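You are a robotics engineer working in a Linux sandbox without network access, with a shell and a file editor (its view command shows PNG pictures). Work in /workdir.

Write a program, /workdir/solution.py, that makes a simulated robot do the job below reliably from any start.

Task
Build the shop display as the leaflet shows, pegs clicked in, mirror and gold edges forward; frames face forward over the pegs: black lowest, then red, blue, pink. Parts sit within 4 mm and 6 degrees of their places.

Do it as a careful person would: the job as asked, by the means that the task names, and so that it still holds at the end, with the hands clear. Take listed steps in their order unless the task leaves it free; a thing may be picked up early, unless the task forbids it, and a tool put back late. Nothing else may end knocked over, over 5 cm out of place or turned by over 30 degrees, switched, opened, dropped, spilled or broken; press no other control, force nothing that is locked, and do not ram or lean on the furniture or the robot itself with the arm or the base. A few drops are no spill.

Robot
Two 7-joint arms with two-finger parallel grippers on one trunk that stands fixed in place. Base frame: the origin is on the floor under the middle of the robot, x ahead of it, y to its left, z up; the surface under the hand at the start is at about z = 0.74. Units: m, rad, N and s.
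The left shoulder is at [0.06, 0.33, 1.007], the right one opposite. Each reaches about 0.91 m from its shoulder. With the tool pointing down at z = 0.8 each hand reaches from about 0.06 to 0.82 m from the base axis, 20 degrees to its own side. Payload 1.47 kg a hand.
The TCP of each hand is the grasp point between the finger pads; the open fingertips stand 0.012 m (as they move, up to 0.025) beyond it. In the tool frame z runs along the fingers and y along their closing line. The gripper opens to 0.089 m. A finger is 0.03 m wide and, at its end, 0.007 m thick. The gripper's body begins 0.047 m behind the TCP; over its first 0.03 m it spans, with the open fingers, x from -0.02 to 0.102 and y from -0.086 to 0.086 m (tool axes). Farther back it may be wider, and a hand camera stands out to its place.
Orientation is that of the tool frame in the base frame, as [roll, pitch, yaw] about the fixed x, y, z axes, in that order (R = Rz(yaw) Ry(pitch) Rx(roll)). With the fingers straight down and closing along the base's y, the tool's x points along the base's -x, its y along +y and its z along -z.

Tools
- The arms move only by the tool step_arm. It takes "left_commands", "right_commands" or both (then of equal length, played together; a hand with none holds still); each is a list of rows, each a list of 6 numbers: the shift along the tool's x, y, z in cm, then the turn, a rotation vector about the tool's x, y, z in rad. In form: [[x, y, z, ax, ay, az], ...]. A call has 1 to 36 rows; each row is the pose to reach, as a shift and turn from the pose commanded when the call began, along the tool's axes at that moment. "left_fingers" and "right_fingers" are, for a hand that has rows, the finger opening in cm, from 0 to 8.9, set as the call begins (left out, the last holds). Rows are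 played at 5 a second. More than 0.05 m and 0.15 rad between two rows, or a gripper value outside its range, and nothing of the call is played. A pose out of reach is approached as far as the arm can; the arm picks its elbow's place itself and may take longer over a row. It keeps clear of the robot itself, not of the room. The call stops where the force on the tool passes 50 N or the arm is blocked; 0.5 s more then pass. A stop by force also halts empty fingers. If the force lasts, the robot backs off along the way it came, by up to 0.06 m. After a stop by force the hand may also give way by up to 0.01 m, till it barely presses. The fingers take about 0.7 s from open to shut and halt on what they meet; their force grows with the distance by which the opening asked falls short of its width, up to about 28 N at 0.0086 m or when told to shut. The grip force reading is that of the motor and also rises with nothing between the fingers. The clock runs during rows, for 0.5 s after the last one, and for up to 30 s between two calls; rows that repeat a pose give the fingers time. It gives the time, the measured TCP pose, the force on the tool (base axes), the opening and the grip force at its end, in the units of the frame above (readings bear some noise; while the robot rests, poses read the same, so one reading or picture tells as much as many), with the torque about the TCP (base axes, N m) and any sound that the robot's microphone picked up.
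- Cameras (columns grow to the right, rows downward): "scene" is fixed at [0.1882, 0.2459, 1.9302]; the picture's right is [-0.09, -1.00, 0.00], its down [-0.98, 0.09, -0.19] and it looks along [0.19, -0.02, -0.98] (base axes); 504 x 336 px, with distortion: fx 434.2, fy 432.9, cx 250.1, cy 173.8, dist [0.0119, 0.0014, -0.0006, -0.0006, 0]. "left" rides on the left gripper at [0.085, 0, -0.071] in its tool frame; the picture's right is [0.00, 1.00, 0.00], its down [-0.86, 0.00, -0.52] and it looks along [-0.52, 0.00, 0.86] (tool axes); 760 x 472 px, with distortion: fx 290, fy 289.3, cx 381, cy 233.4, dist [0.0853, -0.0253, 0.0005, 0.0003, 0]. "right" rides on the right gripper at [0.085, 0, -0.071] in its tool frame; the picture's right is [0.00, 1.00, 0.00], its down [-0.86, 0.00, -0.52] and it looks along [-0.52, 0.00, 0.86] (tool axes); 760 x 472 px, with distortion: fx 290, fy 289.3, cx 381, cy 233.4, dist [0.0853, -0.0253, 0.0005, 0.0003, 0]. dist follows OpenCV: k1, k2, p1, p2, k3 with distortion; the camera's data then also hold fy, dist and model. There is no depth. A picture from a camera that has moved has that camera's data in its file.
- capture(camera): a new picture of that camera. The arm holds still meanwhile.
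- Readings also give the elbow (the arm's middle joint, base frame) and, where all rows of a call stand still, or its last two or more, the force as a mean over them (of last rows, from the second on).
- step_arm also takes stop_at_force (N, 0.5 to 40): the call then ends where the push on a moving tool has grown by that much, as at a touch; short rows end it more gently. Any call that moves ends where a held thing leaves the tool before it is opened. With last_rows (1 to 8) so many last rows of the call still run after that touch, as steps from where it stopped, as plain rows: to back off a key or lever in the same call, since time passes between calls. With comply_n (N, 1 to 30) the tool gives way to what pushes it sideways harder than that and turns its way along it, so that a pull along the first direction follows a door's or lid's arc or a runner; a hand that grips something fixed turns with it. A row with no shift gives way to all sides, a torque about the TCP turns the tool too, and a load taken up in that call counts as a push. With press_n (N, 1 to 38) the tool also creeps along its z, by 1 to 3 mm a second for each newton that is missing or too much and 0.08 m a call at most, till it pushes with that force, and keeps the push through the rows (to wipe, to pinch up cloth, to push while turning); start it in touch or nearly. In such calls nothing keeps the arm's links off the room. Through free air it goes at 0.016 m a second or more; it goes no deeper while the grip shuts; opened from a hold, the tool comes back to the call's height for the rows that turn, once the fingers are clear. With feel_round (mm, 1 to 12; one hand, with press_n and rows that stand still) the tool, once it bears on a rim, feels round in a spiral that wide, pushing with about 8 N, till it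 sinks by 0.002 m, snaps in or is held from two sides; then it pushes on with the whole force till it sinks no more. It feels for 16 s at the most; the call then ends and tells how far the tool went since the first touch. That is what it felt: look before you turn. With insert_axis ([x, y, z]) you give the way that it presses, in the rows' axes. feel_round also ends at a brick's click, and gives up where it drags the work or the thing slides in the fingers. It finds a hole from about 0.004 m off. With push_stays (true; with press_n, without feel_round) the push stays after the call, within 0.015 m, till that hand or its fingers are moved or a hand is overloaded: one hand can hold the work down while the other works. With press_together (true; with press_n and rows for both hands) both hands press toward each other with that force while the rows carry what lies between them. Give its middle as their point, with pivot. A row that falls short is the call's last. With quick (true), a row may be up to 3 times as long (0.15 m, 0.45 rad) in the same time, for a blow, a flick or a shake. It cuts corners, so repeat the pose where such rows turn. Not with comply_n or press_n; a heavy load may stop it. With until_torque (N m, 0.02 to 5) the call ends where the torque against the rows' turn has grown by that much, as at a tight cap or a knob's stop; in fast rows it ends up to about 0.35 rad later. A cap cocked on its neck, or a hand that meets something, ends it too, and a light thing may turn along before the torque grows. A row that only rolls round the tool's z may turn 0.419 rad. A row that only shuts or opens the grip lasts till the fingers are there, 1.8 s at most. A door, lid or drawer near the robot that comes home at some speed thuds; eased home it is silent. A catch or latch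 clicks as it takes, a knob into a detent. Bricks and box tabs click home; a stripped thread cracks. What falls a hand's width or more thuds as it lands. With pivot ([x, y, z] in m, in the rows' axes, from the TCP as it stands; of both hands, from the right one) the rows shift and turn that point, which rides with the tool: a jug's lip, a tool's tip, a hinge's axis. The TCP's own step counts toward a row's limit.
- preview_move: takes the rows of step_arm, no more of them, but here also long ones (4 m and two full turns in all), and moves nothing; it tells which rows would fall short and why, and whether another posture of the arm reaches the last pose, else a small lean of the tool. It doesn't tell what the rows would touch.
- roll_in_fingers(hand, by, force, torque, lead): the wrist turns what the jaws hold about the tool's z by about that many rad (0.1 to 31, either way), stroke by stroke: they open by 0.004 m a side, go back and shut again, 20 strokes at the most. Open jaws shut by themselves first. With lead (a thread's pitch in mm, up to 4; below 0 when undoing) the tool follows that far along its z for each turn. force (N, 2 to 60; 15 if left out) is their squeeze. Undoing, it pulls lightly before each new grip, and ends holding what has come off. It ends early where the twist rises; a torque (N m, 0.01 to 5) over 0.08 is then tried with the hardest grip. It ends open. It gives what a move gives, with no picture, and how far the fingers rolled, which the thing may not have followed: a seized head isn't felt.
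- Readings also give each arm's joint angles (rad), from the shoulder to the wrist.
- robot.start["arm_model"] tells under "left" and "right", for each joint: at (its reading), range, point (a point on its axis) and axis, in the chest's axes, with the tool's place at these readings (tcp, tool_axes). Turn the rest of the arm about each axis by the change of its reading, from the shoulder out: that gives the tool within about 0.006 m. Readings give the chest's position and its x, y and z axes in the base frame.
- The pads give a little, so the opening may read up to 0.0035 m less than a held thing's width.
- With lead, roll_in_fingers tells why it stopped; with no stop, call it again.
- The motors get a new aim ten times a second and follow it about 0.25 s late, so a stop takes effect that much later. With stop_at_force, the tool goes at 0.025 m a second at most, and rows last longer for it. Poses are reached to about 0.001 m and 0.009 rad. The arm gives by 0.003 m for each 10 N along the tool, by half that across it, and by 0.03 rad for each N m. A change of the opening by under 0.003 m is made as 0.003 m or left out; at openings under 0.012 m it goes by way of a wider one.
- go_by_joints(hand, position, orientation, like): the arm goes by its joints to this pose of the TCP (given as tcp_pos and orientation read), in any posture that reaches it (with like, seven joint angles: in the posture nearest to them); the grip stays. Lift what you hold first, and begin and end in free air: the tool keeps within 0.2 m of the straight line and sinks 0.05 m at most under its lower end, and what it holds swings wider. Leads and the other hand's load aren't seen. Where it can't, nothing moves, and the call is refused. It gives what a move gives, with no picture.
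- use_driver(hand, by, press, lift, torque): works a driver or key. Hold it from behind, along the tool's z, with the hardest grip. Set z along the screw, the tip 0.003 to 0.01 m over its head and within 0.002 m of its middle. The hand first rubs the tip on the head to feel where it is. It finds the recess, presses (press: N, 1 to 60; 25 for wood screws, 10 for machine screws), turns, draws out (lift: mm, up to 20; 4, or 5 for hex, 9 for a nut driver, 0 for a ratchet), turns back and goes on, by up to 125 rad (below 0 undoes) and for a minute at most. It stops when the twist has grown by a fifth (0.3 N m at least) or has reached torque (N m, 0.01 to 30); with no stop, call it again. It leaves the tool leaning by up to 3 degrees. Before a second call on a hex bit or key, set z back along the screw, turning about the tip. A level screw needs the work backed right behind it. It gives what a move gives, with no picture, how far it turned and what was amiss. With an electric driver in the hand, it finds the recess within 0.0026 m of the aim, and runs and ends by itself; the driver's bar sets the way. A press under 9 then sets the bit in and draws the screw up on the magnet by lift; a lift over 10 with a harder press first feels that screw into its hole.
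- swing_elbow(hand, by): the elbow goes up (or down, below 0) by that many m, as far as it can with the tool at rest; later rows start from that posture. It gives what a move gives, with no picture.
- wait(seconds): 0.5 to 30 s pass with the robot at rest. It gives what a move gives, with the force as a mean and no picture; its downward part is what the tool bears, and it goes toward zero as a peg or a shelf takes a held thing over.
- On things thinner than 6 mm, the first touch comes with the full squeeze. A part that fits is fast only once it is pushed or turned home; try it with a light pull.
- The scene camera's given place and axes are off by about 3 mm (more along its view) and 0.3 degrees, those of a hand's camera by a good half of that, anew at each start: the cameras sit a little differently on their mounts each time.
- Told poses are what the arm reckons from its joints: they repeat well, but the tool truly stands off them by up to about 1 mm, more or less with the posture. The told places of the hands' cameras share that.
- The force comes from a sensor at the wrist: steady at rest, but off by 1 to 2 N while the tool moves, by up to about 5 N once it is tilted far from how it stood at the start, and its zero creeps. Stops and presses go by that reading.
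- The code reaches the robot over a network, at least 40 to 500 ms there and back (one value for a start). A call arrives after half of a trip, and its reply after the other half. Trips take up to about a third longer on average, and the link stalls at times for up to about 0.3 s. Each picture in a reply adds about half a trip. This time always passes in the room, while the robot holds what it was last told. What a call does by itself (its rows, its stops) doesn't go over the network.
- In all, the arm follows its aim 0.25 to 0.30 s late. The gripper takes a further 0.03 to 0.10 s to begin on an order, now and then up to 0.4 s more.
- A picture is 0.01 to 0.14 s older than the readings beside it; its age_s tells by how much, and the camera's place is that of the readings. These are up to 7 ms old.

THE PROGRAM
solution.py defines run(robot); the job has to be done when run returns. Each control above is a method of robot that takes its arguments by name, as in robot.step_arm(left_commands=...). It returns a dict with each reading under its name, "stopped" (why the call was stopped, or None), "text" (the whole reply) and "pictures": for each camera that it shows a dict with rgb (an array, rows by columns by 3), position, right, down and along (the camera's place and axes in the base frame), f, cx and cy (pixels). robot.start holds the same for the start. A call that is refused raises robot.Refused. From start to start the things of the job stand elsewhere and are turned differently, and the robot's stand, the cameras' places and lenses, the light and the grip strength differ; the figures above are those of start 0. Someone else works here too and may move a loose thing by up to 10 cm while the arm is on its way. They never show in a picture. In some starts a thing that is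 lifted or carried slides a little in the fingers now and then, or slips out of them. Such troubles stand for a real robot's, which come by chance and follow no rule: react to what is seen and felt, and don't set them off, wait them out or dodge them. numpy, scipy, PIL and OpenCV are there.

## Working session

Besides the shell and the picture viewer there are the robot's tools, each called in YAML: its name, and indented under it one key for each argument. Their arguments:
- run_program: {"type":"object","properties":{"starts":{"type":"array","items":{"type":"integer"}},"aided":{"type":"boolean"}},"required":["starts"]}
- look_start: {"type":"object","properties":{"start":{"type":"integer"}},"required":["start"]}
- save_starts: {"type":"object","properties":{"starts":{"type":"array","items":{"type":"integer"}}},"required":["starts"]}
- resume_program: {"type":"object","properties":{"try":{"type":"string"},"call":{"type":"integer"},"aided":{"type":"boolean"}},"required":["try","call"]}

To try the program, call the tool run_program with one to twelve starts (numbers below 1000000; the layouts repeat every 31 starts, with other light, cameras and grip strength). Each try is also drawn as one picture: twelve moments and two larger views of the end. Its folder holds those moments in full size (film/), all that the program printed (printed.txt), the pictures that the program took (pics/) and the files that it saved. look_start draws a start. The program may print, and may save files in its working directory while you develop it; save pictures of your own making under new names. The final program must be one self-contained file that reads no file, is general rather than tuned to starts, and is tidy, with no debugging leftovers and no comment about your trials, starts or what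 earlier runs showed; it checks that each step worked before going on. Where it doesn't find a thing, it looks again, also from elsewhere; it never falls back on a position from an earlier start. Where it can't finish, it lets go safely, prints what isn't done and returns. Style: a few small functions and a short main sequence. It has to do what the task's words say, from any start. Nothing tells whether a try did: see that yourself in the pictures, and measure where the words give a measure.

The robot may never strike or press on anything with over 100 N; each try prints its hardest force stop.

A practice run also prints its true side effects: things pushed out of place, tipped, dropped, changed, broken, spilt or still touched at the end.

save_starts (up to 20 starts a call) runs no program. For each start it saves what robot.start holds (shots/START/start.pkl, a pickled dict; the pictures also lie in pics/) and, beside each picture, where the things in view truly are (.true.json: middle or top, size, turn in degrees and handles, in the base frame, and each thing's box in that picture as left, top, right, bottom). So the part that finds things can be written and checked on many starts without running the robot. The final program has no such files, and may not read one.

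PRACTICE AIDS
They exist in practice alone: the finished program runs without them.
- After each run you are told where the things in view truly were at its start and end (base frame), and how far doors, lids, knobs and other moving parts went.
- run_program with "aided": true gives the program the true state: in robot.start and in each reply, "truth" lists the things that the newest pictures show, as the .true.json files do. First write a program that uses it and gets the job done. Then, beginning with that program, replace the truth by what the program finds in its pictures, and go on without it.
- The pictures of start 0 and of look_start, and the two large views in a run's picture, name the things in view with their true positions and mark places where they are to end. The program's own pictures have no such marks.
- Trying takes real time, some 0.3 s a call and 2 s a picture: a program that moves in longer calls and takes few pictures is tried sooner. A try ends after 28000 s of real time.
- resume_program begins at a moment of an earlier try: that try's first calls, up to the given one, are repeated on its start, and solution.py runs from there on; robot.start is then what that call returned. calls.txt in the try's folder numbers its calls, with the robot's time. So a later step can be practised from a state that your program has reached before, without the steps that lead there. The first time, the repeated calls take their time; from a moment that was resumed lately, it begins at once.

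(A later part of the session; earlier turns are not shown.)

```bash
cd /workdir && cat src/d_parts.py
```

```text
# ---------------------------------------------------------------- how each part is held and where it goes

GRASP = np.dtype([('tool', float, (4, 4)), ('entry', float, (4, 4)), ('at', float, 3), ('width', float), ('opening', float),
                  ('cost', float), ('taking', BOX, 15), ('leaving', BOX, 15)])
RELEASE = 7 * MM


def swept_hand(width, opening):
    """The room that the gripper needs to go from one opening to the other."""
    hand = joined([gripper(opening), gripper(width)[:2]])
    hand['half'][6:-2] += 2 * MM
    return hand


def pinches(at, across, down, width, depth, cost=0, tilts=(0, 22, -22, 45, -45, 62, -62), lean=(0, 0, 0), spare=12):
    """Grasps about a point of a part (mm, degrees): the pads close across it and reach so deep beyond it.

    Each tilt turns the tool about its closing line. With a lean, the fingers come round the part askew, and
    the part turns to them as they close.
    """
    at, width, depth, opening = np.multiply(at, MM), width * MM, depth * MM, min(width + spare, 88) * MM
    grasps = []
    for tilt, side in itertools.product(np.radians(tilts), (1, -1)):
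        sin, cos, back = abs(math.sin(tilt)) + 1e-9, math.cos(tilt), np.cross(across, down) * (1 if tilt >= 0 else -1)
        along, edge = cos * down - sin * back, cos * back + sin * down
        corner = at + depth * down + back * (min(depth * cos / sin, 0.03 * cos) - min(depth * sin / cos, 0.03 * sin)) / 2
        tool = pose_of(np.cross(side * across, along), side * across, along, corner - 0.015 * edge - tip_of(width) * along)
        entry = turn_about(at, np.radians(lean)) @ tool
        grasps.append((tool, entry, at, width, opening, cost + tilt ** 2 + length(np.radians(lean)) * 5,
                       moved(swept_hand(width, opening), entry), moved(swept_hand(width, width + RELEASE), tool)))
    return np.array(grasps, GRASP)


def panel_grasps():
    faces = [pinches(at, X, -Z, 5, depth, cost) for at, depth, cost in (
        ((0, 20, 78), 22, 0), ((0, 20, 80), 12, 0.5), ((0, 64, 100), 20, 1), ((0, -14, 54), 14, 1.5))]
    edges = [pinches(at, across, way * X, width, 1.3, cost, (0, 25, -25, 45, -45)) for way in (1, -1)
             for at, across, width, cost in (((0, -36, 33.5), Z, 67, 1), ((0, 100, 140), Y, 22, 4), ((0, -86, 19.5), Z, 39, 5))]
    return faces + edges


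def shelf_grasps():
    deep = [pinches((x, 0, 2.5), Y, way * Z, 48, 9, abs(x) / 50, spare=14) for way in (1, -1) for x in (0, 28, -28, 68, -68)]
    flat = [pinches((x, 0, 2.5), Y, way * Z, 48, 1.3, 2 + abs(x) / 50, (0, 25, -25, 45, -45)) for way in (1, -1) for x in (0, 45, -45)]
    leaning = [pinches((0, 0, 2.5), Y, way * Z, 48, 6, 0.5, (0, 22, -22), (lean, 0, 0), 16) for way in (1, -1) for lean in (10, -10)]
    faces = [pinches((x, -14 * way, 2.5), Z, way * Y, 5, 10, 3, (0, 45, -45)) for way in (1, -1) for x in (0, 55, -55)]
    return deep + flat + leaning + faces


def peg_grasps():
    upright = [pinches((0, 0, 15), across, -Z, 13, depth, cost, (0,)) for across in (X, Y) for depth, cost in ((7.5, 0), (5.5, 1))]
    by_stem = [pinches((0, 0, -6.4), X, -Y, 13, 5.2, 0, (0,))]
    lying = [pinches((0, 0, 11), across, -Y, width, 5.2, cost, (0, 25, -25, 45, -45, 60, -60), (0, lean, 0), 16)
             for across, width, cost in ((X, 13, 0), (Z, 21, 1)) for lean in (0, 22, -22)]
    return upright + by_stem + lying


def mirror_grasps():
    faces = [pinches((x, 0, 88), Y, -Z, 4, 14, abs(x) / 60) for x in (0, 40, -40)]
    ends = [pinches((72 * way, 0, 70), Y, -way * X, 4, 12, 2, (0, 22, -22, 40, -40)) for way in (1, -1)]
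    return faces + ends + [pinches((0, 0, 116.5), X, way * Y, 60, 0.8, 2, (0,)) for way in (1, -1)]


def sign_grasps(long, thick, high):
    faces = [pinches((x * long, 0, high - below), Y, -Z, thick, depth, abs(x) + cost)
             for x in (0, 0.3, -0.3) for below, depth, cost in ((10, high - 24, 0), (4, 3, 1.5))]
    leaning = [pinches((x * long, 0, high - 12), Y, -Z, thick, 8, abs(x), (0, 30, -30), (lean, 0, 0), 14 + 0.35 * abs(lean))
               for x in (0, 0.3, -0.3) for lean in (25, -25, 45, -45) if thick > 10]
    edges = [pinches((x * long, 0, high / 2), Z, way * Y, high, thick / 2 - 1.2, 1 + abs(x), (0, 25, -25, 45, -45))
             for x in (0, 0.3, -0.3) for way in (1, -1)]
    return faces + leaning + edges + [pinches((0.3 * way * long, 0, 8), Y, Z, thick, 6, 2, (0, 45, -45)) for way in (1, -1)]


def frame_grasps():
    top = [pinches((x, y, 30), Y, -Z, width, depth, cost, spare=10)
           for x, y, width, depth, cost in ((32, 5.5, 19, 16, 0.3), (0, 7, 24, 8, 1), (-36, 9.5, 28, 14, 1))]
    end = [pinches((x, 4, 24), Y, -Z, width, 10, cost, tilts, spare=11)
           for x, width, cost, tilts in ((54, 15.5, -1, (-35, -50, -65)), (64, 13.5, -0.5, (-62, -68, -75)))]
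    leaning = [pinches((x, y, 28), Y, -Z, width, 8, 1, (0, 30, -30), (lean, 0, 0), 12 + 0.35 * abs(lean))
               for x, y, width in ((36, 5, 18), (-36, 9.5, 28)) for lean in (25, -25, 45, -45)]
    fallen = [pinches((x, y, 23.3), Z, way * Y, 45.7, depth, 2, (0, 25, -25))
              for x in (34.4, -34.4) for way, y, depth in ((-1, -3, 0.6), (1, -2.5, 5))]
    return top + end + leaning + fallen


@dataclass(eq=False)
class Kind:
    """A sort of thing: its shape, how it can lie, how it is held, and how it goes into its seat."""
    name: str
    shape: Shape
    lies: tuple = ((0, 0, 0),)  # The turns (degrees) in which it rests on the bench; it is put aside in the first.
    twins: tuple = ((0, 0, 0),)  # The turns that leave it as it is.
    grasps: list = ()
    depth: float = 0  # How far it sinks into or over what takes it (mm).
    sidestep: float = 0  # How far in front of its seat it comes down (mm).
    push: float = 12  # The force to feel it home with; none for what is only set down.
    wobble: float = 0.008  # How much it may stand askew between the pads.

    def __post_init__(self):
        turns = pose(turn=np.radians(self.lies))
        self.resting = pose(np.outer(TABLE - place(turns, self.shape.corners)[..., 2].min(1), Z)) @ turns
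        self.twins = np.array([turn_about(self.shape.centre, turn) for turn in np.radians(self.twins)])
        self.face = np.eye(3)[np.ptp(self.shape.corners, axis=0).argmin()]
        self.hull = box('grey', *np.c_[self.shape.corners.min(0), self.shape.corners.max(0)] / MM)
        grasps = np.concatenate([np.zeros(0, GRASP), *self.grasps])
        self.grasps = grasps[clearance(grasps['taking'][:, :-2], self.shape.boxes) > 2 * MM] if len(grasps) else grasps


FLAT, TWO_SIDED = ((90, 0, 0), (-90, 0, 0)), ((0, 0, 0), (0, 0, 180))
KINDS = {kind.name: kind for kind in (
    Kind('plinth', PLINTH),
    Kind('side panel', PANEL, ((0, 90, 0), (0, -90, 0)), grasps=panel_grasps(), depth=12),
    Kind('shelf', SHELF, grasps=shelf_grasps(), depth=5, sidestep=4),
    Kind('peg', PEG, FLAT[:1], [(0, 0, turn) for turn in range(0, 360, 30)], peg_grasps(), depth=5, push=5),
    Kind('mirror', MIRROR, FLAT, grasps=mirror_grasps(), depth=34),
    Kind('header', HEADER, ((0, 0, 0), *FLAT), TWO_SIDED, sign_grasps(150, 12, 40), depth=12, push=8),
    Kind('name plate', PLATE, FLAT, TWO_SIDED, sign_grasps(100, 4, 34), depth=10, push=8),
    *(Kind(f'{paint} frame', shape, ((0, 0, 0), (90, 0, 0), (-75, 0, 0)), grasps=frame_grasps(), depth=16, push=0, wobble=0.08)
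      for paint, shape in FRAMES.items()))}


@dataclass(eq=False)
class Thing:
    kind: Kind
    pose: np.ndarray
    lost: bool = False
    fallen: bool = False
    missing: bool = False

    def __post_init__(self):
        self.origin, self.shunned = self.pose, np.zeros((2, len(self.kind.grasps)))

    def boxes(self):
        return moved(self.kind.shape.boxes, self.pose)

    def centre(self):
        return place(self.pose, self.kind.shape.centre)


@dataclass(eq=False)
class Seat:
    """A place in the display, in the plinth's frame, with the seats that bear it and the thing that is in it."""
    kind: Kind
    at: np.ndarray
    on: list
    thing: Thing = None
    clicked: bool = True

    def __post_init__(self):
        self.shunned = np.zeros((2, len(self.kind.grasps)))


def leaflet_seats():
    """The plinth's seat and then all others in the order of the leaflet."""
    def seat(name, at, *on):
        return Seat(KINDS[name], pose(np.multiply(at, MM)), list(on))

    plinth = seat('plinth', (0, 0, 0))
    panels = [seat('side panel', (x, 9, 8), plinth) for x in (78, -78)]
    shelves = [seat('shelf', (0, 50 * k - 77, 42 + 28 * k), *panels) for k in range(4)]
    pegs = [seat('peg', (0, 50 * k - 88, 42 + 28 * k), shelves[k]) for k in range(4)]
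    mirror = seat('mirror', (0, 109, 124), *panels)
    signs = [seat('header', (0, 109, 224), mirror), seat('name plate', (0, -116, 10), plinth)]
    frames = [seat(f'{paint} frame', (0, 50 * k - 86.3, 47 + 28 * k), shelves[k], pegs[k]) for k, paint in enumerate(FRAMES)]
    return [plinth, *panels, *shelves, *pegs, mirror, *signs, *frames]
```

```bash
cd /workdir && cat src/e_bench.py
```

```text
# ---------------------------------------------------------------- keeping track of the bench

TOP = box('table', (-300, 1500), 1500, (0, TABLE / MM))
BASES = moved(cylinder('white', 112, (0, 1100)), pose([(0.06, 0.33, 0), (0.06, -0.33, 0)])).ravel()
SEEN = 0.3  # The share of its edges from which a thing counts as seen.
STOCK = (  # Things that are looked for together, each with its place in the group (mm).
    [(KINDS['plinth'], (0, 0, 0))],
    [(Kind('mirror rack', MIRROR_RACK), (0, 0, 0)), (KINDS['mirror'], (0, 0, 4)), (KINDS['name plate'], (0, -72, 6))],
    [(Kind('panel rack', PANEL_RACK), (0, 0, 0)), *((KINDS['side panel'], (x, 0, 4)) for x in (-24, 24))],
    [(Kind('rails', RAILS), (0, 0, 0)), *((KINDS['shelf'], (0, 78 * k - 117, 12)) for k in range(4))],
    [(Kind('leaflet', LEAFLET), (0, 0, 0))],
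    [(Kind('carton', CARTON), (0, 0, 0))],
    [(Kind('dish', DISH), (0, 0, 0))])
SINGLES = ['header', *(f'{paint} frame' for paint in FRAMES), *['peg'] * 4]
IN_RACK = {'header': pose((0, 0, TABLE + 6 * MM)), 'peg': pose((0, 0, TABLE + 12 * MM))}


@functools.cache
def shape_of(*seats):
    return Shape(*(moved(seat.kind.shape.boxes, seat.at) for seat in seats))


class Bench:
    """The arms, the things as they were last seen, and the seats of the display."""

    def __init__(self, robot):
        self.arms = [Arm(robot, side) for side in ('left', 'right')]
        self.seats, self.things, self.outline, self.site = leaflet_seats(), [], None, None

    @property
    def plinth(self):
        return self.seats[0].thing

    def other(self, arm):
        return self.arms[arm is self.arms[0]]

    def built(self):
        return [seat for seat in self.seats if seat.thing]

    def parts(self):
        return [thing for thing in self.things if len(thing.kind.grasps)]

    def loose(self, kind=None):
        """The parts that are not in the display yet, of one kind or of all; those in sight and near come first."""
        seated = [seat.thing for seat in self.seats]
        things = [thing for thing in self.parts() if thing not in seated and kind in (None, thing.kind)]
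        return sorted(things, key=lambda thing: (thing.lost, thing.pose[0, 3]))

    def boxes(self, *without):
        return joined(thing.boxes() for thing in self.things if thing not in without and not thing.missing)

    def obstacles(self, arm):
        return joined([TOP, BASES, self.boxes(*(each.held for each in self.arms)), self.other(arm).boxes()])

    def sighted(self, thing):
        """The shape by which a thing is seen, and the boxes of all else. The plinth is seen with what is built on it."""
        if thing is not self.plinth:
            return thing.kind.shape, self.boxes(thing)
        firm = [seat for seat in self.built() if seat.kind.push]
        return shape_of(*firm), self.boxes(*(seat.thing for seat in firm))

    def note(self, thing, where):
        thing.pose, thing.lost, thing.missing = where, False, False
        if thing is self.plinth:
            for seat in self.built():
                seat.thing.pose = where @ seat.at

    def enter(self, seat, thing):
        seat.thing, thing.pose = thing, self.plinth.pose @ seat.at

    def look(self, arm):
        other = self.other(arm)
        return arm.view(arm.picture(), arm.pose, [moved(gripper(other.width), other.pose)])

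    def move(self, arm, goal, opening=None):
        """Takes a hand to a pose in free air. Its fingers narrow on the way, but widen only there."""
        change, path = 0 if opening is None else opening - arm.width, arm.route(goal, self.obstacles(arm))
        if path is None or not arm.follow(path, opening if change < -MM else None):
            raise NoWay(f'the {arm.side} hand found no way')
        if change > MM:
            arm.set_fingers(opening)

    def park(self, arm):
        """Takes an arm out of the way, straight up first if it finds no other way, and puts its posture right."""
        if not arm.parked():
            try:
                self.move(arm, arm.rest())
            except NoWay:
                self.move(arm, raised(arm.aim, max(0.05, 1.05 - arm.aim[2, 3])))
                arm.straighten(self.obstacles(arm))
                self.move(arm, arm.rest())
        if arm.astray() > 0.5:
            arm.straighten(self.obstacles(arm))

    def travel(self, arm, goal, opening=None):
        """Moves a hand with the other one out of its way, by way of its own place of rest if need be."""
        if not self.other(arm).held:
            with contextlib.suppress(NoWay):
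                self.park(self.other(arm))
        if arm.astray() > 1:
            arm.straighten(self.obstacles(arm))
        try:
            self.move(arm, goal, opening)
        except NoWay:
            self.park(arm)
            self.move(arm, goal, opening)


def overview(bench):
    """Views of the whole bench from high above it, by each empty hand; later ones are taken from other places."""
    views, first = [], bench.outline is None
    for arm, inner, outer in zip(bench.arms[::-1], (-0.03, 0.25), (-0.28, 0.55)):
        shots = []
        for x, y, outward in () if arm.held else ((0.42, outer, 0.4), (0.66, outer, 0.65), (0.66, inner, 0.65), (0.42, inner, 0.4)):
            aside = 0 if first else RANDOM.uniform(-0.12, 0.12)
            with contextlib.suppress(NoWay):
                bench.travel(arm, pointing_down(x, y + aside, 1.1, outward), 0.089)
                shots.append((arm.picture(), arm.pose))
        if first:
            arm.calibrate([picture for picture, _ in shots])
        views += [arm.view(*shot) for shot in shots]
    return views


def levelled(shape, where, rest, level=TABLE):
    """The pose nearest to this one in which a shape rests in this way on a top at this height."""
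    up, drop = where[:3, :3] @ rest[2, :3], level - TABLE + (place(rest, shape.centre) - place(where, shape.centre))[2]
    return nudged(where, shape.centre, np.r_[drop * Z, unit(np.cross(up, Z)) * math.acos(min(1, up[2]))])


def settled(bench, thing, where):
    """The pose in which a thing lies exactly on the top below it, if it nearly does."""
    shape, rests, slack = thing.kind.shape, thing.kind.resting, 1 if thing.fallen else 3
    if shape is PEG and abs(where[2, 2]) < 0.9:
        where = where @ pose(turn=math.atan2(where[2, 0], where[2, 1]) * -Z)
    centre = place(where, shape.centre)
    level = centre[2] - cast(centre, -Z[None], joined([TOP, bench.boxes(thing, *bench.loose())]))[0][0]
    flat = levelled(shape, where, rests[np.argmax(rests[:, 2, :3] @ where[2, :3])], max(level, TABLE))
    drop = (place(flat, shape.centre) - centre)[2]
    return flat if offset(flat, where)[1] < slack * (0.05 + 1.5 * MM / shape.size) and -3.3 * MM < drop / slack < 1.7 * MM else where


def survey(bench, views):
    """Finds all things; those that don't show are marked as lost, to be looked for again."""
    bench.outline = bench_outline(views)

    def search(shape, resting, area):
        play = Play(shape.size / 20, 0.2, MM, 0.004)
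        found = find(shape, views, bench.boxes(), resting[None], play, lambda points: within(area, points) > -0.01)
        return replace(found, pose=levelled(shape, found.pose, resting))

    groups = {}
    for enough in (0.6, 0.5, SEEN, -1):
        for group in (group for group in STOCK if group[0][0].name not in groups):
            places = [pose(np.multiply(at, MM)) for _, at in group]
            shape = Shape(*(moved(kind.shape.boxes, at) for (kind, _), at in zip(group, places)))
            found = search(shape, pose(TABLE * Z), bench.outline)
            if found.share * min(1, found.matched / 40) > enough:
                things = [Thing(kind, found.pose @ at, enough < 0) for (kind, _), at in zip(group, places)]
                groups[group[0][0].name], bench.things = things[0], bench.things + things
    bench.seats[0].thing, rack = groups['plinth'], groups['mirror rack']
    for name in SINGLES:
        thing, area = Thing(KINDS[name], None), cv2.convexHull(corners(rack.boxes())[0, :, :2].astype('f4'))[:, 0]
        found = search(thing.kind.shape, thing.kind.resting[0], bench.outline)
        if name in IN_RACK and (found.share < SEEN or within(area, found.pose[:3, 3]) > 0):
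            racked = search(thing.kind.shape, IN_RACK[name], area)
            found = racked if racked.share > 0.7 * found.share else found
        thing.pose, thing.lost = settled(bench, thing, found.pose), found.share < SEEN
        bench.things.append(thing)


def track(bench, thing, views, far=0.006):
    """Measures a thing again near its last place, and tells whether it is there."""
    shape, others = bench.sighted(thing)
    starts = [settled(bench, thing, thing.pose)] if thing is bench.plinth else [thing.pose, turned_round(shape, thing.pose)]
    lift, tilt = (8 * MM, 3 * MM) if thing.fallen else (0.25 * MM, 0.3 * MM)
    roam = Play(far, 4 * MM / shape.size + far, *((3 * MM, 0.1) if thing.fallen else (0, 0)))
    found = refit(shape, views, others, starts, Play(3 * MM, 6 * MM / shape.size, lift, tilt / shape.size), roam)
    if found.share > SEEN:
        bench.note(thing, found.pose if thing is bench.plinth else settled(bench, thing, found.pose))
    return found.share > SEEN


def track_held(bench, arm, aside=None):
    """Measures how the held thing sits between the pads, where it may have slid, and gives the views.

    The other hand looks at it from aside as well if that is asked for or, unless it is declined, in doubt.
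    """
    thing, views = arm.held, [bench.look(arm)]
    shape, wobble, others, expected = thing.kind.shape, thing.kind.wobble, bench.boxes(thing), arm.pose @ arm.grip
    slack = min(2.5 * MM, shape.size / 20)
    firm, free, roam = (Play(shift, shift / max(shape.size, 0.1), wobble * 0.04, wobble, arm.pose[:3, 1])
                        for shift in (0.3 * MM, slack, 7 * MM))
    stayed, slid = (fit(shape, views, others, expected, play) for play in (firm, free))
    found = slid if slid.share > stayed.share + 0.04 else stayed
    doubt = found.share < SEEN * (0.7 if shape is PEG else 1.5) or offset(found.pose, expected, shape.centre)[0] > 1.3 * slack
    if aside or aside is None and doubt:
        with contextlib.suppress(Trouble):
            views.append(look_at(bench, place(expected, shape.corners), 0.15 + shape.size / 2, views))
            found = refit(shape, views, others, [expected], free, roam)
            bench.park(bench.other(arm))
    if found.share > SEEN:
        thing.pose, arm.grip = found.pose, inverse(arm.pose) @ found.pose
    return views


def look_at(bench, points, distance, earlier):
    """A view of these points from a side that shows them and that the earlier views were not taken from."""
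    centre, count, choices = points.mean(0), 300, []
    points = RANDOM.permutation(points)[:24]
    sizes, axes = np.linalg.svd(points - centre)[1:]
    faces = unit(1 / (sizes + MM))[:, None] * axes
    leans = np.clip(RANDOM.normal(size=(count, 3)) * (0.4, 0.4, 0), -0.75, 0.75)
    turns = pose(turn=leans) @ pose(turn=np.outer(RANDOM.uniform(0, 2 * math.pi, count), Z)) @ pointing_down(0, 0, 0)
    sights = np.outer(distance + 0.14 * RANDOM.random(count) ** 3, unit(Z - 0.15 * Y))
    for arm in (arm for arm in bench.arms if not arm.held):
        other = bench.other(arm)
        obstacles = joined([TOP, BASES, bench.boxes(), *[other.boxes()] * bool(other.held)])
        tools = pose(centre - place(turns @ arm.mount, sights[:, None])[:, 0]) @ turns
        (joints, reached), eyes = arm.chain.solve(tools), place(tools, arm.mount[:3, 3])
        reached &= clearance(arm.bodies(joints), obstacles) > 0.029
        for tool, angles, eye, cost in zip(tools[reached], joints[reached], eyes[reached], strain(joints[reached])):
            way, far = unit(eye - centre), length(eye - centre)
            hidden = np.mean(cast(eye, points - eye, obstacles)[0] < 1 - 0.025 / far)
            alike = sum(max(0, 0.9 - length(way - unit(view.camera[:3, 3] - centre))) for view in earlier)
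            cost += 0.4 * (np.abs(angles - arm.joints).max() + 3 * arm.parked()) + 3 * far / distance
            choices.append((cost + 6 * hidden + 5 * alike + 2 * abs(way[2] - 0.8) - 4 * length(faces @ way), arm, tool))
    for _, arm, tool in sorted(choices, key=lambda choice: choice[0])[:4]:
        with contextlib.suppress(NoWay):
            bench.travel(arm, tool)
            return bench.look(arm)
    raise Trouble('no place to look from')


def look_round(bench, points, distance, count=2):
    views = []
    for _ in range(count):
        views.append(look_at(bench, points, distance, views))
    return views


def tumbled(kind, highest):
    """Ways in which a dropped thing may lie: flat on the bench or a rack, or askew on other things."""
    count = 600
    askew = RANDOM.random((count, 1)) < 0.5
    poses = pose(turn=RANDOM.normal(size=(count, 3)) * 0.5 * askew) @ RANDOM.choice(np.r_[kind.resting, [np.eye(4)]], count)
    levels = np.where(RANDOM.random(count) < 0.7, TABLE + RANDOM.choice((0, 0, 0.018), count), RANDOM.uniform(TABLE, highest, count))
    return pose(np.outer(levels - place(poses, kind.shape.corners)[..., 2].min(1), Z)) @ poses


def seek(bench, thing):
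    """Looks for a lost thing round its last place, then all over the bench, and makes sure of it from nearby."""
    shape, others = bench.sighted(thing)
    last, before = np.r_[thing.centre()[:2], TABLE + 0.02], thing.pose
    for radius, fallen in ((0.16, thing.fallen), (2, thing.fallen), (0.3, True), (2, True)):
        thing.fallen = fallen and thing is not bench.plinth
        views = overview(bench) if radius > 1 else look_round(bench, last + SIGNS * (0.05, 0.05, 0), 0.2 + radius * 0.7)
        near = others[length(others['pose'][:, :2, 3] - last[:2]) < radius]
        resting = tumbled(thing.kind, corners(near)[..., 2].max(initial=TABLE)) if thing.fallen else np.array([before])
        play = Play(shape.size / 20, 0.2, *((0.01, 0.3) if thing.fallen else (MM, 0.004)))
        found = find(shape, views, others, resting, play,
                     lambda points: (length(points[:, :2] - last[:2]) < radius) & (within(bench.outline, points) > -0.02))
        if found.share > 0.6 * SEEN:
            thing.pose = found.pose
            if track(bench, thing, look_round(bench, place(found.pose, shape.corners), 0.15 + shape.size / 2)):
                return
            thing.pose = before
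    thing.missing = True
    raise Trouble(f'the {thing.kind.name} is nowhere to be seen')
```

```bash
cd /workdir && cat src/f_plans.py
```

```text
# ---------------------------------------------------------------- choosing hands and grasps

HOVER = 0.05
HANDOVER_COST, ASIDE_COST = 7, 5


@dataclass
class Hold:
    arm: Arm
    grasp: np.void


@dataclass
class Plan:
    """How a thing is picked, and either where it is put aside or how it gets to its seat."""
    cost: float = math.inf
    first: Hold = None
    spot: np.ndarray = None
    twin: np.ndarray = None
    second: Hold = None
    meeting: np.ndarray = None


def way_out(tools):
    """The steepest way up along the pads."""
    return unit(Z - tools[..., 2:3, 1] * tools[..., :3, 1] - 0.02 * tools[..., :3, 2])


def hold_costs(arms, places, grasps, taking, obstacles):
    """By arm, place and grasp: the cost of taking or leaving a part there; infinite where the hand can't."""
    tools = (places[:, None] @ grasps['entry' if taking else 'tool']).reshape(-1, 4, 4)
    hands = moved(grasps['taking' if taking else 'leaving'], places[:, None]).reshape(len(tools), -1)
    lowest = hands['pose'][..., 2, 3] - (np.abs(hands['pose'][..., 2, :3]) * hands['half']).sum(-1)
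    live, gaps, ways = np.flatnonzero(lowest.min(1) > TABLE + 0.5 * MM), np.full(len(tools), 6 * MM), way_out(tools)
    for rise in (0, 0.008, 0.018, 0.032, HOVER):
        if len(live):
            gaps[live] = np.minimum(gaps[live], clearance(moved(hands[live], pose(rise * ways[live])), obstacles, 6 * MM))
            live = live[gaps[live] > 0.5 * MM]
    costs = np.full((len(arms), len(tools)), math.inf)
    for row, arm in zip(costs, arms if len(live) else ()):
        joints, reached = arm.chain.solve(tools[live])
        above, reached_above = arm.chain.solve(pose(HOVER * ways[live]) @ tools[live], joints)
        reached &= reached_above & (clearance(arm.chain.links(joints), joined([TOP, BASES, obstacles]), MM) > 0)
        row[live[reached]] = (np.maximum(strain(joints), strain(above)) + 3 * (1 - gaps[live] / (6 * MM)) ** 2)[reached]
    return costs.reshape(len(arms), len(places), -1) + grasps['cost']


def cheapest(costs, count):
    """The indices of the lowest finite costs."""
    order = np.argsort(costs, axis=None)[:count]
    return list(zip(*np.unravel_index(order[np.isfinite(costs.ravel()[order])], costs.shape)))


class Seating:
    """For each arm and grasp: what it costs to get the held part into its seat, if need be by the other hand."""

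    def __init__(self, bench, seat, site, obstacles):
        self.grasps, twins = seat.kind.grasps, seat.kind.twins
        costs = hold_costs(bench.arms, site @ seat.at @ twins, self.grasps, False, obstacles) + seat.shunned[:, None]
        self.twins, self.direct = twins[costs.argmin(1)], costs.min(1)
        self.costs, self.takers = self.direct.copy(), np.full(self.direct.shape, -1)
        square = np.abs(self.grasps['entry'] - self.grasps['tool']).max((1, 2)) < 1e-6
        for hand, taker in cheapest(np.where(square, self.direct, math.inf), 24):
            gaps = clearance(self.grasps['leaving'], self.grasps['taking'][taker], 6 * MM)
            apart = self.grasps['tool'][:, :3, 2] @ self.grasps['tool'][taker, :3, 2] < 0.4
            costs = HANDOVER_COST + self.direct[hand, taker] + self.grasps['cost'] + 3 * (1 - gaps / (6 * MM)) ** 2
            better = apart & (gaps > 0.9 * MM) & (costs < self.costs[1 - hand])
            self.costs[1 - hand, better], self.takers[1 - hand, better] = costs[better], taker


def meeting_place(bench, thing, first, second):
    """A low pose of the part, over a clear piece of the bench, in which both hands can hold it; or None."""
    count, holds = 400, (first, second)
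    backs = [-hold.grasp['tool'][:3, 2] for hold in holds]
    across = unit(backs[0] - backs[1]) * first.arm.sign
    up = unit(np.cross(np.cross(across, backs[0] + backs[1] + 0.01 * first.grasp['tool'][:3, 0]), across))
    upright = inverse(pose_of(np.cross(across, up), across, up, thing.kind.shape.centre))
    places = pose(RANDOM.uniform((0.33, -0.25, 0.79), (0.62, 0.25, 1.08), (count, 3)), RANDOM.normal(size=(count, 3)) * 0.35) @ upright
    obstacles, centres = joined([TOP, bench.boxes(thing), BASES]), place(places, thing.kind.shape.centre)
    below = moved(box('grey', 50, 50, (0, 100)), pose(centres * (1, 1, 0) + TABLE * Z))
    costs = 12 * centres[:, 2] - 30 * clearance(below, obstacles[1:], 0.06) + 30 * np.maximum(0, 0.15 - within(bench.outline, centres))
    costs[clearance(moved(thing.kind.shape.boxes, places), obstacles) < 0.025] = math.inf
    links = []
    for hold in holds:
        tools = places @ hold.grasp['tool']
        for back in (HOVER, 0):
            joints, reached = hold.arm.chain.solve(tools @ pose(-back * Z))
            bodies = np.hstack([moved(hold.grasp['taking'], pose(-back * tools[:, :3, 2]) @ places), hold.arm.chain.links(joints)])
            costs += np.where(reached & (clearance(bodies, obstacles) > 0.025), strain(joints, 1) / 2, math.inf)
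        links.append(hold.arm.chain.links(joints, 0))
    return next((places[k] for k, in cheapest(costs, 30) if clearance(links[0][[k]], links[1][k])[0] > 0.02), None)


def plan_seating(bench, thing, picks, seating):
    for hand, grasp in cheapest(picks + seating.costs, 4):
        first, taker = Hold(bench.arms[hand], seating.grasps[grasp]), seating.takers[hand, grasp]
        plan = Plan((picks + seating.costs)[hand, grasp], first, twin=seating.twins[hand, grasp])
        if taker >= 0:
            plan.second, plan.twin = Hold(bench.arms[1 - hand], seating.grasps[taker]), seating.twins[1 - hand, taker]
            plan.meeting = meeting_place(bench, thing, first, plan.second)
        if taker < 0 or plan.meeting is not None:
            return plan
    return Plan()


def free_spots(bench, thing, resting, obstacles, count):
    """Poses like the resting one on clear pieces of the bench, away from its edge."""
    hull, tries = thing.kind.hull, 25 * count
    at = RANDOM.uniform(np.r_[bench.outline.min(0), 0], (0.78, bench.outline[:, 1].max(), 0), (tries, 3))
    spots = pose(at, np.outer(RANDOM.uniform(0, 2 * math.pi, tries), Z)) @ pose(-resting[:3, 3] * (1, 1, 0)) @ resting
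    spots = spots[within(bench.outline, place(spots, corners(hull)[0])).min(1) > 0.035]
    return spots[clearance(moved(hull, spots), obstacles) > 0.025][:count]


def plan_aside(bench, thing, picks, seating, later):
    """Puts a thing where it can be taken to its seat from, with the later obstacles round it."""
    now, grasps = bench.boxes(thing), thing.kind.grasps
    firsts = np.unique([grasp for row in picks for grasp, in cheapest(row, 8)])
    spots = free_spots(bench, thing, thing.kind.resting[0], joined([now, later]), 160)
    if not len(firsts) or not len(spots):
        return Plan()
    puts = hold_costs(bench.arms, spots, grasps[firsts], False, now) + picks[:, None, firsts]
    keep = [k for k, in cheapest(puts.min((0, 2)) + 3 * RANDOM.random(len(spots)), 70)]
    from_above = grasps['entry'][:, :3, 2] @ spots[0, 2, :3] < -0.2
    seconds = np.unique([grasp for row in seating.costs for grasp, in cheapest(np.where(from_above, row, math.inf), 14)])
    if not keep or not len(seconds):
        return Plan()
    onward = (hold_costs(bench.arms, spots[keep], grasps[seconds], True, later) + seating.costs[:, None, seconds]).min((0, 2))
    edge = 20 * np.maximum(0, 0.12 - within(bench.outline, spots[keep, :3, 3]))
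    costs = ASIDE_COST + puts[:, keep] + (onward + edge + length((spots[keep] - thing.pose)[:, :2, 3]))[:, None]
    for hand, spot, grasp in cheapest(costs, 1):
        return Plan(costs[hand, spot, grasp], Hold(bench.arms[hand], grasps[firsts[grasp]]), spots[keep[spot]])
    return Plan()


def pick_costs(bench, thing, obstacles):
    return hold_costs(bench.arms, thing.pose[None], thing.kind.grasps, True, obstacles)[:, 0] + thing.shunned


def best_plan(bench, thing, seating):
    obstacles = bench.boxes(thing)
    picks = pick_costs(bench, thing, obstacles)
    plan = plan_seating(bench, thing, picks, seating)
    if plan.cost > picks.min() + ASIDE_COST + seating.costs.min() + 2:
        plan = min(plan, plan_aside(bench, thing, picks, seating, obstacles), key=lambda each: each.cost)
    return plan


def display_before(bench, seat, site):
    """The boxes of all that will stand in the display when this seat's turn comes."""
    return joined(moved(each.kind.shape.boxes, site @ each.at) for each in bench.seats[:bench.seats.index(seat)])


def reach_costs(bench, sites):
    """For each pose of the plinth: how much harder than need be the seats above the side panels are to reach."""
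    costs, fixtures = np.zeros(len(sites)), bench.boxes(bench.plinth, *bench.parts())
    for seat in bench.seats[:2:-1]:
        grasps, live = seat.kind.grasps, np.isfinite(costs)
        grasps = grasps[clearance(moved(grasps['leaving'], seat.at), display_before(bench, seat, np.eye(4)), MM) > 0.5 * MM]
        grasps = grasps[np.argsort(grasps['cost'])[:60]]
        if live.any():
            costs[live] += hold_costs(bench.arms, sites[live] @ seat.at, grasps, False, fixtures).min((0, 2)) - grasps['cost'][0]
    return costs


def swept_plinth(bench, site):
    """The room that the plinth needs on its way to a site."""
    return moved(bench.plinth.kind.hull, straight(bench.plinth.pose, site, 0.025)).ravel()


def choose_site(bench):
    """Where to build: None for where the plinth stands, or a nearer place if some seats are hard to reach from there."""
    here, count = settled(bench, bench.plinth, bench.plinth.pose), 2000
    stay = reach_costs(bench, here[None])[0]
    if stay < 5:
        return None
    steps = RANDOM.uniform((-0.22, -0.08, 0, 0, 0, -0.35), (0, 0.08, 0, 0, 0, 0.35), (count, 6)) * RANDOM.random((count, 1)) ** 0.5
    if bench.site is not None:
        steps[0] = np.r_[(bench.site - here)[:3, 3], turn_of(bench.site @ inverse(here))]
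    ways = nudged(here, np.zeros(3), steps[:, None] * np.linspace(0.2, 1, 5)[:, None])
    sweeps, hull = moved(bench.plinth.kind.hull, ways)[..., 0], corners(bench.plinth.kind.hull)[0]
    free = clearance(sweeps, bench.boxes(bench.plinth, *bench.parts())) > 6 * MM
    free &= within(bench.outline, place(ways[:, -1], hull)).min(1) > 0.02
    order = np.argsort((steps[:, 0] + 0.08 * RANDOM.random(count)) - (np.arange(count) == 0))
    picked = order[free[order]][:400:5]
    if not len(picked):
        return None
    crowd = sum(clearance(sweeps[picked], thing.boxes()) < 0.012 for thing in bench.loose() if not thing.lost)
    costs = reach_costs(bench, ways[picked, -1]) + 20 * length(steps[picked, :3]) + 12 * np.abs(steps[picked, 5]) + 2 * crowd
    return ways[picked[costs.argmin()], -1] if costs.min() + 3 < stay else None
```

```bash
cd /workdir && cat src/g_skills.py src/h_run.py
```

```text
# ---------------------------------------------------------------- picking, handing over and seating

def close_on(arm, thing, grasp):
    """Shuts the fingers on a thing, which the pads draw to their middle."""
    arm.set_fingers(0)
    if abs(arm.width - grasp['width']) > 2.5 * MM + thing.kind.wobble * 0.08:
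        raise Trouble(f'the fingers missed the {thing.kind.name}')
    meant = inverse(grasp['tool'])
    error = place(inverse(arm.pose) @ thing.pose, grasp['at']) - place(meant, grasp['at'])
    arm.held, arm.grip = thing, pose(error * (1, 0, 1)) @ meant


def let_go(arm, away=None):
    """Opens the fingers a little and draws the hand back."""
    arm.held = None
    arm.set_fingers(arm.width + RELEASE)
    arm.shift(HOVER * (way_out(arm.aim) if away is None else away), 0.012)


def take_hold(bench, thing, hold):
    """Brings the open fingers round a thing and shuts them, looking on the way whether it is still there."""
    arm, grasp = hold.arm, hold.grasp

    def goal(back=0):
        tool = thing.pose @ grasp['entry']
        return pose(back * way_out(tool)) @ tool

    def look_again(tolerance):
        planned, view = goal(), bench.look(arm)
        thing.lost = not track(bench, thing, [view])
        if thing.lost or np.greater(offset(goal(), planned, 0.02 * Z), (tolerance, 25 * tolerance)).any():
            raise Trouble(f'the {thing.kind.name} is not where it was')
        return view

    shun(bench, thing, hold)
    bench.travel(arm, goal(HOVER), grasp['opening'])
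    view = look_again(0.014)
    for other in bench.loose():
        if other is not thing and not other.lost and clearance(moved(grasp['taking'], thing.pose)[None], other.boxes())[0] < 0.015:
            track(bench, other, [view])
    if np.isinf(hold_costs([arm], thing.pose[None], grasp[None], True, bench.boxes(thing))):
        raise Trouble(f'there is no room round the {thing.kind.name}')
    try:
        arm.creep([goal(HOVER), goal()], 0.005, 6)
        look_again(0.006)
        if offset(arm.pose, goal())[0] > 1.5 * MM:
            arm.creep([goal()], 0.003, 6)
        if offset(arm.pose, goal())[0] > 3 * MM:
            raise Trouble(f'the fingers met something at the {thing.kind.name}')
        close_on(arm, thing, grasp)
    except Trouble:
        thing.lost = True
        arm.set_fingers(grasp['opening'])
        arm.shift(HOVER * way_out(arm.aim))
        raise


def shun(bench, owner, hold):
    """Makes a hold that is being tried at a thing or a seat, and those like it, dearer for the next time."""
    apart, angle = offset(owner.kind.grasps['entry'], hold.grasp['entry'])
    owner.shunned[bench.arms.index(hold.arm)] += 2.5 * np.exp(-apart / 0.02 - angle / 0.5)


def pick(bench, thing, hold):
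    take_hold(bench, thing, hold)
    thing.fallen, thing.origin, thing.shunned = False, thing.pose, 0 * thing.shunned
    hold.arm.shift(0.04 * Z, 0.008)


def reach_in(giver, taker, grasp):
    """Moves the taker's open fingers round the held thing. Where they come near the giver's, it goes by touching them."""
    thing, goal = giver.held, giver.held.pose @ grasp['tool']
    gap = clearance(moved(fingers(grasp['opening']), goal)[None], moved(fingers(giver.width), giver.pose))[0]
    if not taker.creep([goal @ pose(-0.03 * Z), goal @ pose(-0.006 * Z)], 0.005, 5):
        if gap < 3 * MM and taker.creep([goal @ pose((gap + 0.005) * Z)], 0.0015, 3):
            thing.pose = pose(np.clip((inverse(goal) @ taker.pose)[2, 3] - gap, -5 * MM, 5 * MM) * goal[:3, 2]) @ thing.pose
        taker.creep([thing.pose @ grasp['tool']], 0.003, 8)
    return offset(taker.pose, thing.pose @ grasp['tool'])[0] < 2.5 * MM


def take_over(bench, giver, hold):
    """Brings the other hand round the held thing, going by its own camera, and shuts it."""
    thing, taker, grasp, play = giver.held, hold.arm, hold.grasp, Play(1.5 * MM, 0.02, 1.5 * MM, 0.02)
    track_held(bench, giver, aside=False)
    bench.travel(taker, thing.pose @ grasp['tool'] @ pose(-0.035 * Z), grasp['opening'])
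    giver.set_fingers(0)
    found = refit(thing.kind.shape, [bench.look(taker)], bench.boxes(thing), [thing.pose], play, replace(play, shift=4 * MM, lift=4 * MM))
    thing.pose = found.pose if found.share > SEEN else thing.pose
    if reach_in(giver, taker, grasp):
        with contextlib.suppress(Trouble):
            close_on(taker, thing, grasp)
    if not taker.held:
        taker.set_fingers(grasp['opening'])
        taker.shift(-0.04 * taker.aim[:3, 2])
        giver.set_fingers(0)


def hand_over(bench, plan):
    giver, taker = plan.first.arm, plan.second.arm
    bench.travel(giver, plan.meeting @ inverse(giver.grip))
    for _ in range(3):
        take_over(bench, giver, plan.second)
        if taker.held:
            let_go(giver, -giver.aim[:3, 2])
            return taker.set_fingers(0)
    raise Trouble(f'the {giver.held.kind.name} could not be handed over')


def put_down(bench, arm, spot):
    thing = arm.held
    bench.travel(arm, raised(spot, 0.035) @ inverse(arm.grip))
    track_held(bench, arm)
    goal = spot @ inverse(arm.grip)
    arm.creep([raised(goal, 0.03), raised(goal, 0.008)], 0.005, 3)
    arm.creep([raised(goal, -0.5 * MM)], 0.002, 3)
    let_go(arm)
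    thing.pose = settled(bench, thing, thing.pose)
    thing.lost = thing.fallen = not track(bench, thing, [bench.look(arm)])


def seat_pose(bench, seat, views):
    """Where a seat is, going by the whole display and then by the parts that bear it."""
    bench.plinth.lost = not (track(bench, bench.plinth, views, 0.004) or track(bench, bench.plinth, views, 0.05))
    others, play = bench.boxes(*(each.thing for each in seat.on)), Play(0.4 * MM, 0.002, 0.2 * MM, 0.0005)
    found = fit(shape_of(*seat.on), views, others, bench.plinth.pose, play, pivot=seat.at[:3, 3])
    return (found.pose if found.share > SEEN else bench.plinth.pose) @ seat.at


def misfit(thing, where):
    """How far a thing is from a pose, as a share of what is let pass."""
    shape, poses = thing.kind.shape, where @ thing.kind.twins
    apart, angles = offset(thing.pose, poses, shape.centre)
    angles = math.acos(min(1, thing.pose[:3, 2] @ where[:3, 2])) / 3 if shape is PEG else angles
    proud = place(thing.pose - poses, shape.corners)[..., 2].max(1) * bool(thing.kind.push)
    return np.maximum(np.maximum(apart, 0.85 * proud) / (3.2 * MM), angles / 0.08).min()


def work_in(arm, kind, home, step):
    """Lowers a part to its home pose. If it lands on the rim, it is tried a step to each side, and then felt in."""
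    def height():
        return (arm.pose - home)[2, 3]

    def touch_down(aside):
        over = pose(aside + (min(height(), kind.depth * MM) + 2.5 * MM) * Z) @ home
        arm.creep([raised(arm.pose, max(0, (over - arm.pose)[2, 3])), over, over, pose(aside - 1.5 * MM * Z) @ home], 0.0013, 3.5)
        return height() < 0.55 * min(kind.depth, 12) * MM

    if not touch_down(np.zeros(3)) and kind.push:
        along = unit(np.cross(Z, arm.pose[:3, 1]))
        along *= step * math.copysign(1, np.cross((arm.load - arm.idle)[1], Z) @ along)
        if not any(touch_down(side * along) for side in (1, -1, 0)):
            arm.feel_round(kind.push)
    if kind.push and height() < 0.55 * min(kind.depth, 12) * MM:
        arm.bear(16 if kind.shape is PEG else 0.7 * kind.push)
        arm.bear(1)


def insert(bench, arm, seat, twin):
    """Brings the held part into its seat, looking again at each stage, and lets go once it is seen to be in."""
    thing, kind, where, clicks = arm.held, seat.kind, bench.plinth.pose @ seat.at, arm.clicks

    def goal(above, ahead=kind.sidestep):
        return where @ pose(np.array([0, -ahead, above]) * MM) @ twin @ inverse(arm.grip)

    def look_again(aside=None):
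        nonlocal where
        where = seat_pose(bench, seat, track_held(bench, arm, aside))
        return misfit(thing, where) < 1

    def lower(step):
        if bench.plinth.lost or offset(arm.pose, goal(kind.depth + 26))[0] > 0.014:
            return False
        if arm.creep([goal(kind.depth + 20), goal(kind.depth + 5)], 0.005, 5):
            look_again(True)
            return False
        arm.settle()
        look_again(False)
        if bench.plinth.lost or offset(arm.pose, goal(kind.depth + 5))[0] > 0.007:
            return False
        work_in(arm, kind, goal(0, 0), step)
        return kind.shape is PEG and arm.clicks > clicks or look_again(False) or look_again(True)

    for step in (1.8, 3, 1.3, 2.2, 3.8):
        bench.travel(arm, goal(kind.depth + 26))
        start = arm.aim
        look_again()
        if lower(step * MM):
            return let_go(arm)
        arm.shift((start - arm.aim)[2, 3] * Z, 0.006)
        arm.settle()
        if bench.plinth.lost:
            bench.park(arm)
            seek(bench, bench.plinth)
            where = bench.plinth.pose @ seat.at
    raise Trouble(f'the {kind.name} does not go into its place')


def click_in(arm, top):
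    """Presses on the top of a peg with the shut fingertips, harder each time, and tells whether it has clicked."""
    touch, clicks = pose(top + tip_of(0) * Z - arm.aim[:3, 3]) @ arm.aim, arm.clicks
    arm.play(arm.through([raised(touch, 0.02), raised(touch, 0.02), raised(touch, 0.008)], 0.008), 0)
    arm.settle()
    if arm.creep([raised(touch, 0.005), raised(touch, -0.004)], 0.002, 4):
        for force in (15, 25, 35, 44):
            if arm.clicks == clicks:
                arm.bear(force)
    arm.play(arm.through([raised(touch, 0.04)], 0.012), 0.03)
    return arm.clicks > clicks


def sits_right(bench, seat, thing, views):
    """Measures a part against its seat."""
    where, shape = seat_pose(bench, seat, views), thing.kind.shape
    play = Play(2.5 * MM, 5 * MM / shape.size, 2.5 * MM, 2.5 * MM / shape.size)
    found = refit(shape, views, bench.boxes(thing), [thing.pose], play, replace(play, shift=4 * MM, lift=4 * MM))
    if found.share > SEEN:
        thing.pose = found.pose
    return not bench.plinth.lost and found.share > SEEN and misfit(thing, where) < 1


def confirm(bench, seat, thing, views):
    """Enters a part in its seat if views of its face show it there. If not, it counts as loose again."""
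    seat.thing = None
    points, distance = place(bench.plinth.pose @ seat.at, thing.kind.shape.corners), 0.15 + thing.kind.shape.size / 2
    if all(abs(unit(view.camera[:3, 3] - thing.centre()) @ thing.pose[:3, :3] @ thing.kind.face) < 0.3 for view in views):
        views = [*views, look_at(bench, points, distance, views)]
    if sits_right(bench, seat, thing, views) or sits_right(bench, seat, thing, look_round(bench, points, distance)):
        bench.enter(seat, thing)
    else:
        thing.lost = thing.fallen = True
        raise Trouble(f'the {thing.kind.name} does not sit right')


def draw_display(bench):
    """Takes hold of a seated side panel and draws the display to its site."""
    seats, grasps, around = bench.seats[1:3], KINDS['side panel'].grasps, bench.boxes(*(seat.thing for seat in bench.built()))
    costs = np.array([pick_costs(bench, seat.thing, bench.boxes(seat.thing)) for seat in seats])
    costs += hold_costs(bench.arms, np.array([bench.site @ seat.at for seat in seats]), grasps, False, around).swapaxes(0, 1)
    for seat, hand, grasp in cheapest(costs, 1):
        arm, motion = bench.arms[hand], bench.site @ inverse(settled(bench, bench.plinth, bench.plinth.pose))
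        take_hold(bench, seats[seat].thing, Hold(arm, grasps[grasp]))
        start = arm.pose
        arm.creep([motion @ arm.aim], 0.004, 16)
        bench.note(bench.plinth, arm.pose @ inverse(start) @ bench.plinth.pose)
        let_go(arm)
        bench.plinth.lost = not track(bench, bench.plinth, [bench.look(arm)], 0.02)


# ---------------------------------------------------------------- the job

def empty_hands(bench):
    """Puts down whatever a hand still holds: where it came from, on a clear spot, or else just as it is held."""
    for arm in (arm for arm in bench.arms if arm.held):
        thing, grasp, around = arm.held, np.zeros(1, GRASP), bench.boxes(arm.held)
        grasp['tool'], grasp['leaving'] = inverse(arm.grip), moved(swept_hand(arm.width, arm.width + RELEASE), inverse(arm.grip))
        for spots in (thing.origin[None], *(free_spots(bench, thing, rest, around, 200) for rest in (thing.kind.resting[0], lowered(thing)))):
            for _, spot, _ in cheapest(hold_costs([arm], spots, grasp, False, around), 3) if arm.held and len(spots) else ():
                with contextlib.suppress(Trouble):
                    if arm.held:
                        put_down(bench, arm, spots[spot])


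def attempt(step, bench, *arguments):
    """Runs a step. If it goes wrong, tells so and frees the hands."""
    try:
        step(bench, *arguments)
    except Trouble as trouble:
        print(trouble)
        empty_hands(bench)


def find_lost(bench, kind=None):
    """Seeks the plinth and the parts that have gone out of sight; a second time only those of the kind that is needed."""
    for thing in [bench.plinth, *bench.loose()]:
        if thing.lost and (thing is bench.plinth or not thing.missing or bench.loose(kind)[0] is thing):
            attempt(seek, bench, thing)


def outlook(bench, thing):
    """The seat that a part will go to, the site of the display by then, and what will stand round the part."""
    seat = next(seat for seat in bench.seats if seat.kind is thing.kind and not seat.thing)
    site = bench.plinth.pose if bench.site is None else bench.site
    used = {each.kind for each in bench.seats[:bench.seats.index(seat)]} - {seat.kind}
    gone = [each.thing for each in bench.built()] + [each for each in bench.loose() if each.kind in used]
    return seat, site, joined([bench.boxes(thing, *gone), display_before(bench, seat, site)])


def set_aside(bench, thing, keep_out):
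    """Moves a part to a spot from where it can go to its seat later."""
    seat, site, later = outlook(bench, thing)
    plan = plan_aside(bench, thing, pick_costs(bench, thing, bench.boxes(thing)), Seating(bench, seat, site, later), joined([later, keep_out]))
    if not plan.first:
        raise Trouble(f'there is no way to put the {thing.kind.name} aside')
    pick(bench, thing, plan.first)
    put_down(bench, plan.first.arm, plan.spot)


def unblock(bench, thing):
    """Puts aside a neighbour that keeps the hands from a part."""
    for other in sorted(bench.loose(), key=lambda other: length(other.centre() - thing.centre()))[1:5]:
        if np.isfinite(pick_costs(bench, thing, bench.boxes(thing, other))).any():
            return set_aside(bench, other, moved(box('grey', 70, 70, 70), pose(thing.centre())))
    raise Trouble(f'the hands can not get at the {thing.kind.name}')


def make_room(bench):
    """Puts aside the parts that the display would run into on the way to its site, or would shut in as it grows."""
    way = joined([] if bench.site is None else [swept_plinth(bench, bench.site)])
    for thing in bench.loose():
        if not thing.lost and thing.kind.shape not in (PANEL, MIRROR):
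            later = pick_costs(bench, thing, outlook(bench, thing)[2]).min()
            now = pick_costs(bench, thing, bench.boxes(thing)).min() if later > 4 else later
            if math.isinf(now) and math.isinf(later):
                attempt(unblock, bench, thing)
            elif later > now + 4 or clearance(thing.boxes()[None], way)[0] < 0.012:
                attempt(set_aside, bench, thing, way)


def prepare(bench):
    """Makes room for the display and, once its side panels stand, draws it nearer if it is too far away."""
    for _ in range(5):
        find_lost(bench)
        bench.site, before = choose_site(bench), [thing.pose for thing in bench.things]
        make_room(bench)
        if all(thing.pose is was and not (thing.lost and not thing.missing) for thing, was in zip(bench.things, before)):
            if bench.site is None or not bench.seats[2].thing:
                return
            attempt(draw_display, bench)
    bench.site = None


def bring(bench, seat):
    """Takes a part to its seat, or a step nearer to it."""
    things = [thing for thing in bench.loose(seat.kind) if not thing.lost]
    if not things:
        return
    seating = Seating(bench, seat, bench.plinth.pose, bench.boxes(*things))
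    plans = ((thing, best_plan(bench, thing, seating)) for thing in sorted(things, key=lambda thing: not thing.fallen))
    thing, plan = next(((thing, plan) for thing, plan in plans if plan.first), (things[0], None))
    if plan is None:
        return unblock(bench, thing)
    pick(bench, thing, plan.first)
    if plan.spot is not None:
        return put_down(bench, plan.first.arm, plan.spot)
    if plan.second:
        hand_over(bench, plan)
    hold = plan.second or plan.first
    clicks = hold.arm.clicks
    shun(bench, seat, hold)
    insert(bench, hold.arm, seat, plan.twin)
    if thing.kind.shape is PEG and (hold.arm.clicks > clicks or click_in(hold.arm, place(thing.pose, 21 * MM * Z))):
        return bench.enter(seat, thing)
    confirm(bench, seat, thing, [bench.look(hold.arm)])
    seat.clicked = thing.kind.shape is not PEG


def fill(bench, seat):
    """Gets a part of the right kind into a seat, in as many goes as that takes."""
    for _ in range(12):
        if not seat.thing and not any(arm.held for arm in bench.arms):
            find_lost(bench, seat.kind)
            attempt(bring, bench, seat)
    if not seat.thing:
        raise Trouble(f'no {seat.kind.name} could be put in its place')


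def inspect(bench):
    """Looks the display over, and puts right those of its free parts that have been upset."""
    free = [seat for seat in bench.seats if not any(seat in other.on for other in bench.seats)]
    views = look_round(bench, place(bench.plinth.pose, np.array([seat.at[:3, 3] for seat in free])), 0.3, 3)
    for seat in free:
        attempt(confirm, bench, seat, seat.thing, views)
    for seat in free:
        fill(bench, seat)


def build(bench):
    survey(bench, overview(bench))
    for seat in bench.seats[1:]:
        if seat in bench.seats[1:4:2]:
            prepare(bench)
        fill(bench, seat)
    inspect(bench)


def run(robot):
    cv2.setNumThreads(1)
    bench = Bench(robot)
    attempt(build, bench)
    for arm in bench.arms:
        attempt(Bench.park, bench, arm)
    missing = [seat.kind.name for seat in bench.seats if not (seat.thing and seat.clicked)]
    print('not done: ' + ', '.join(missing) if missing else 'the display is built')
```

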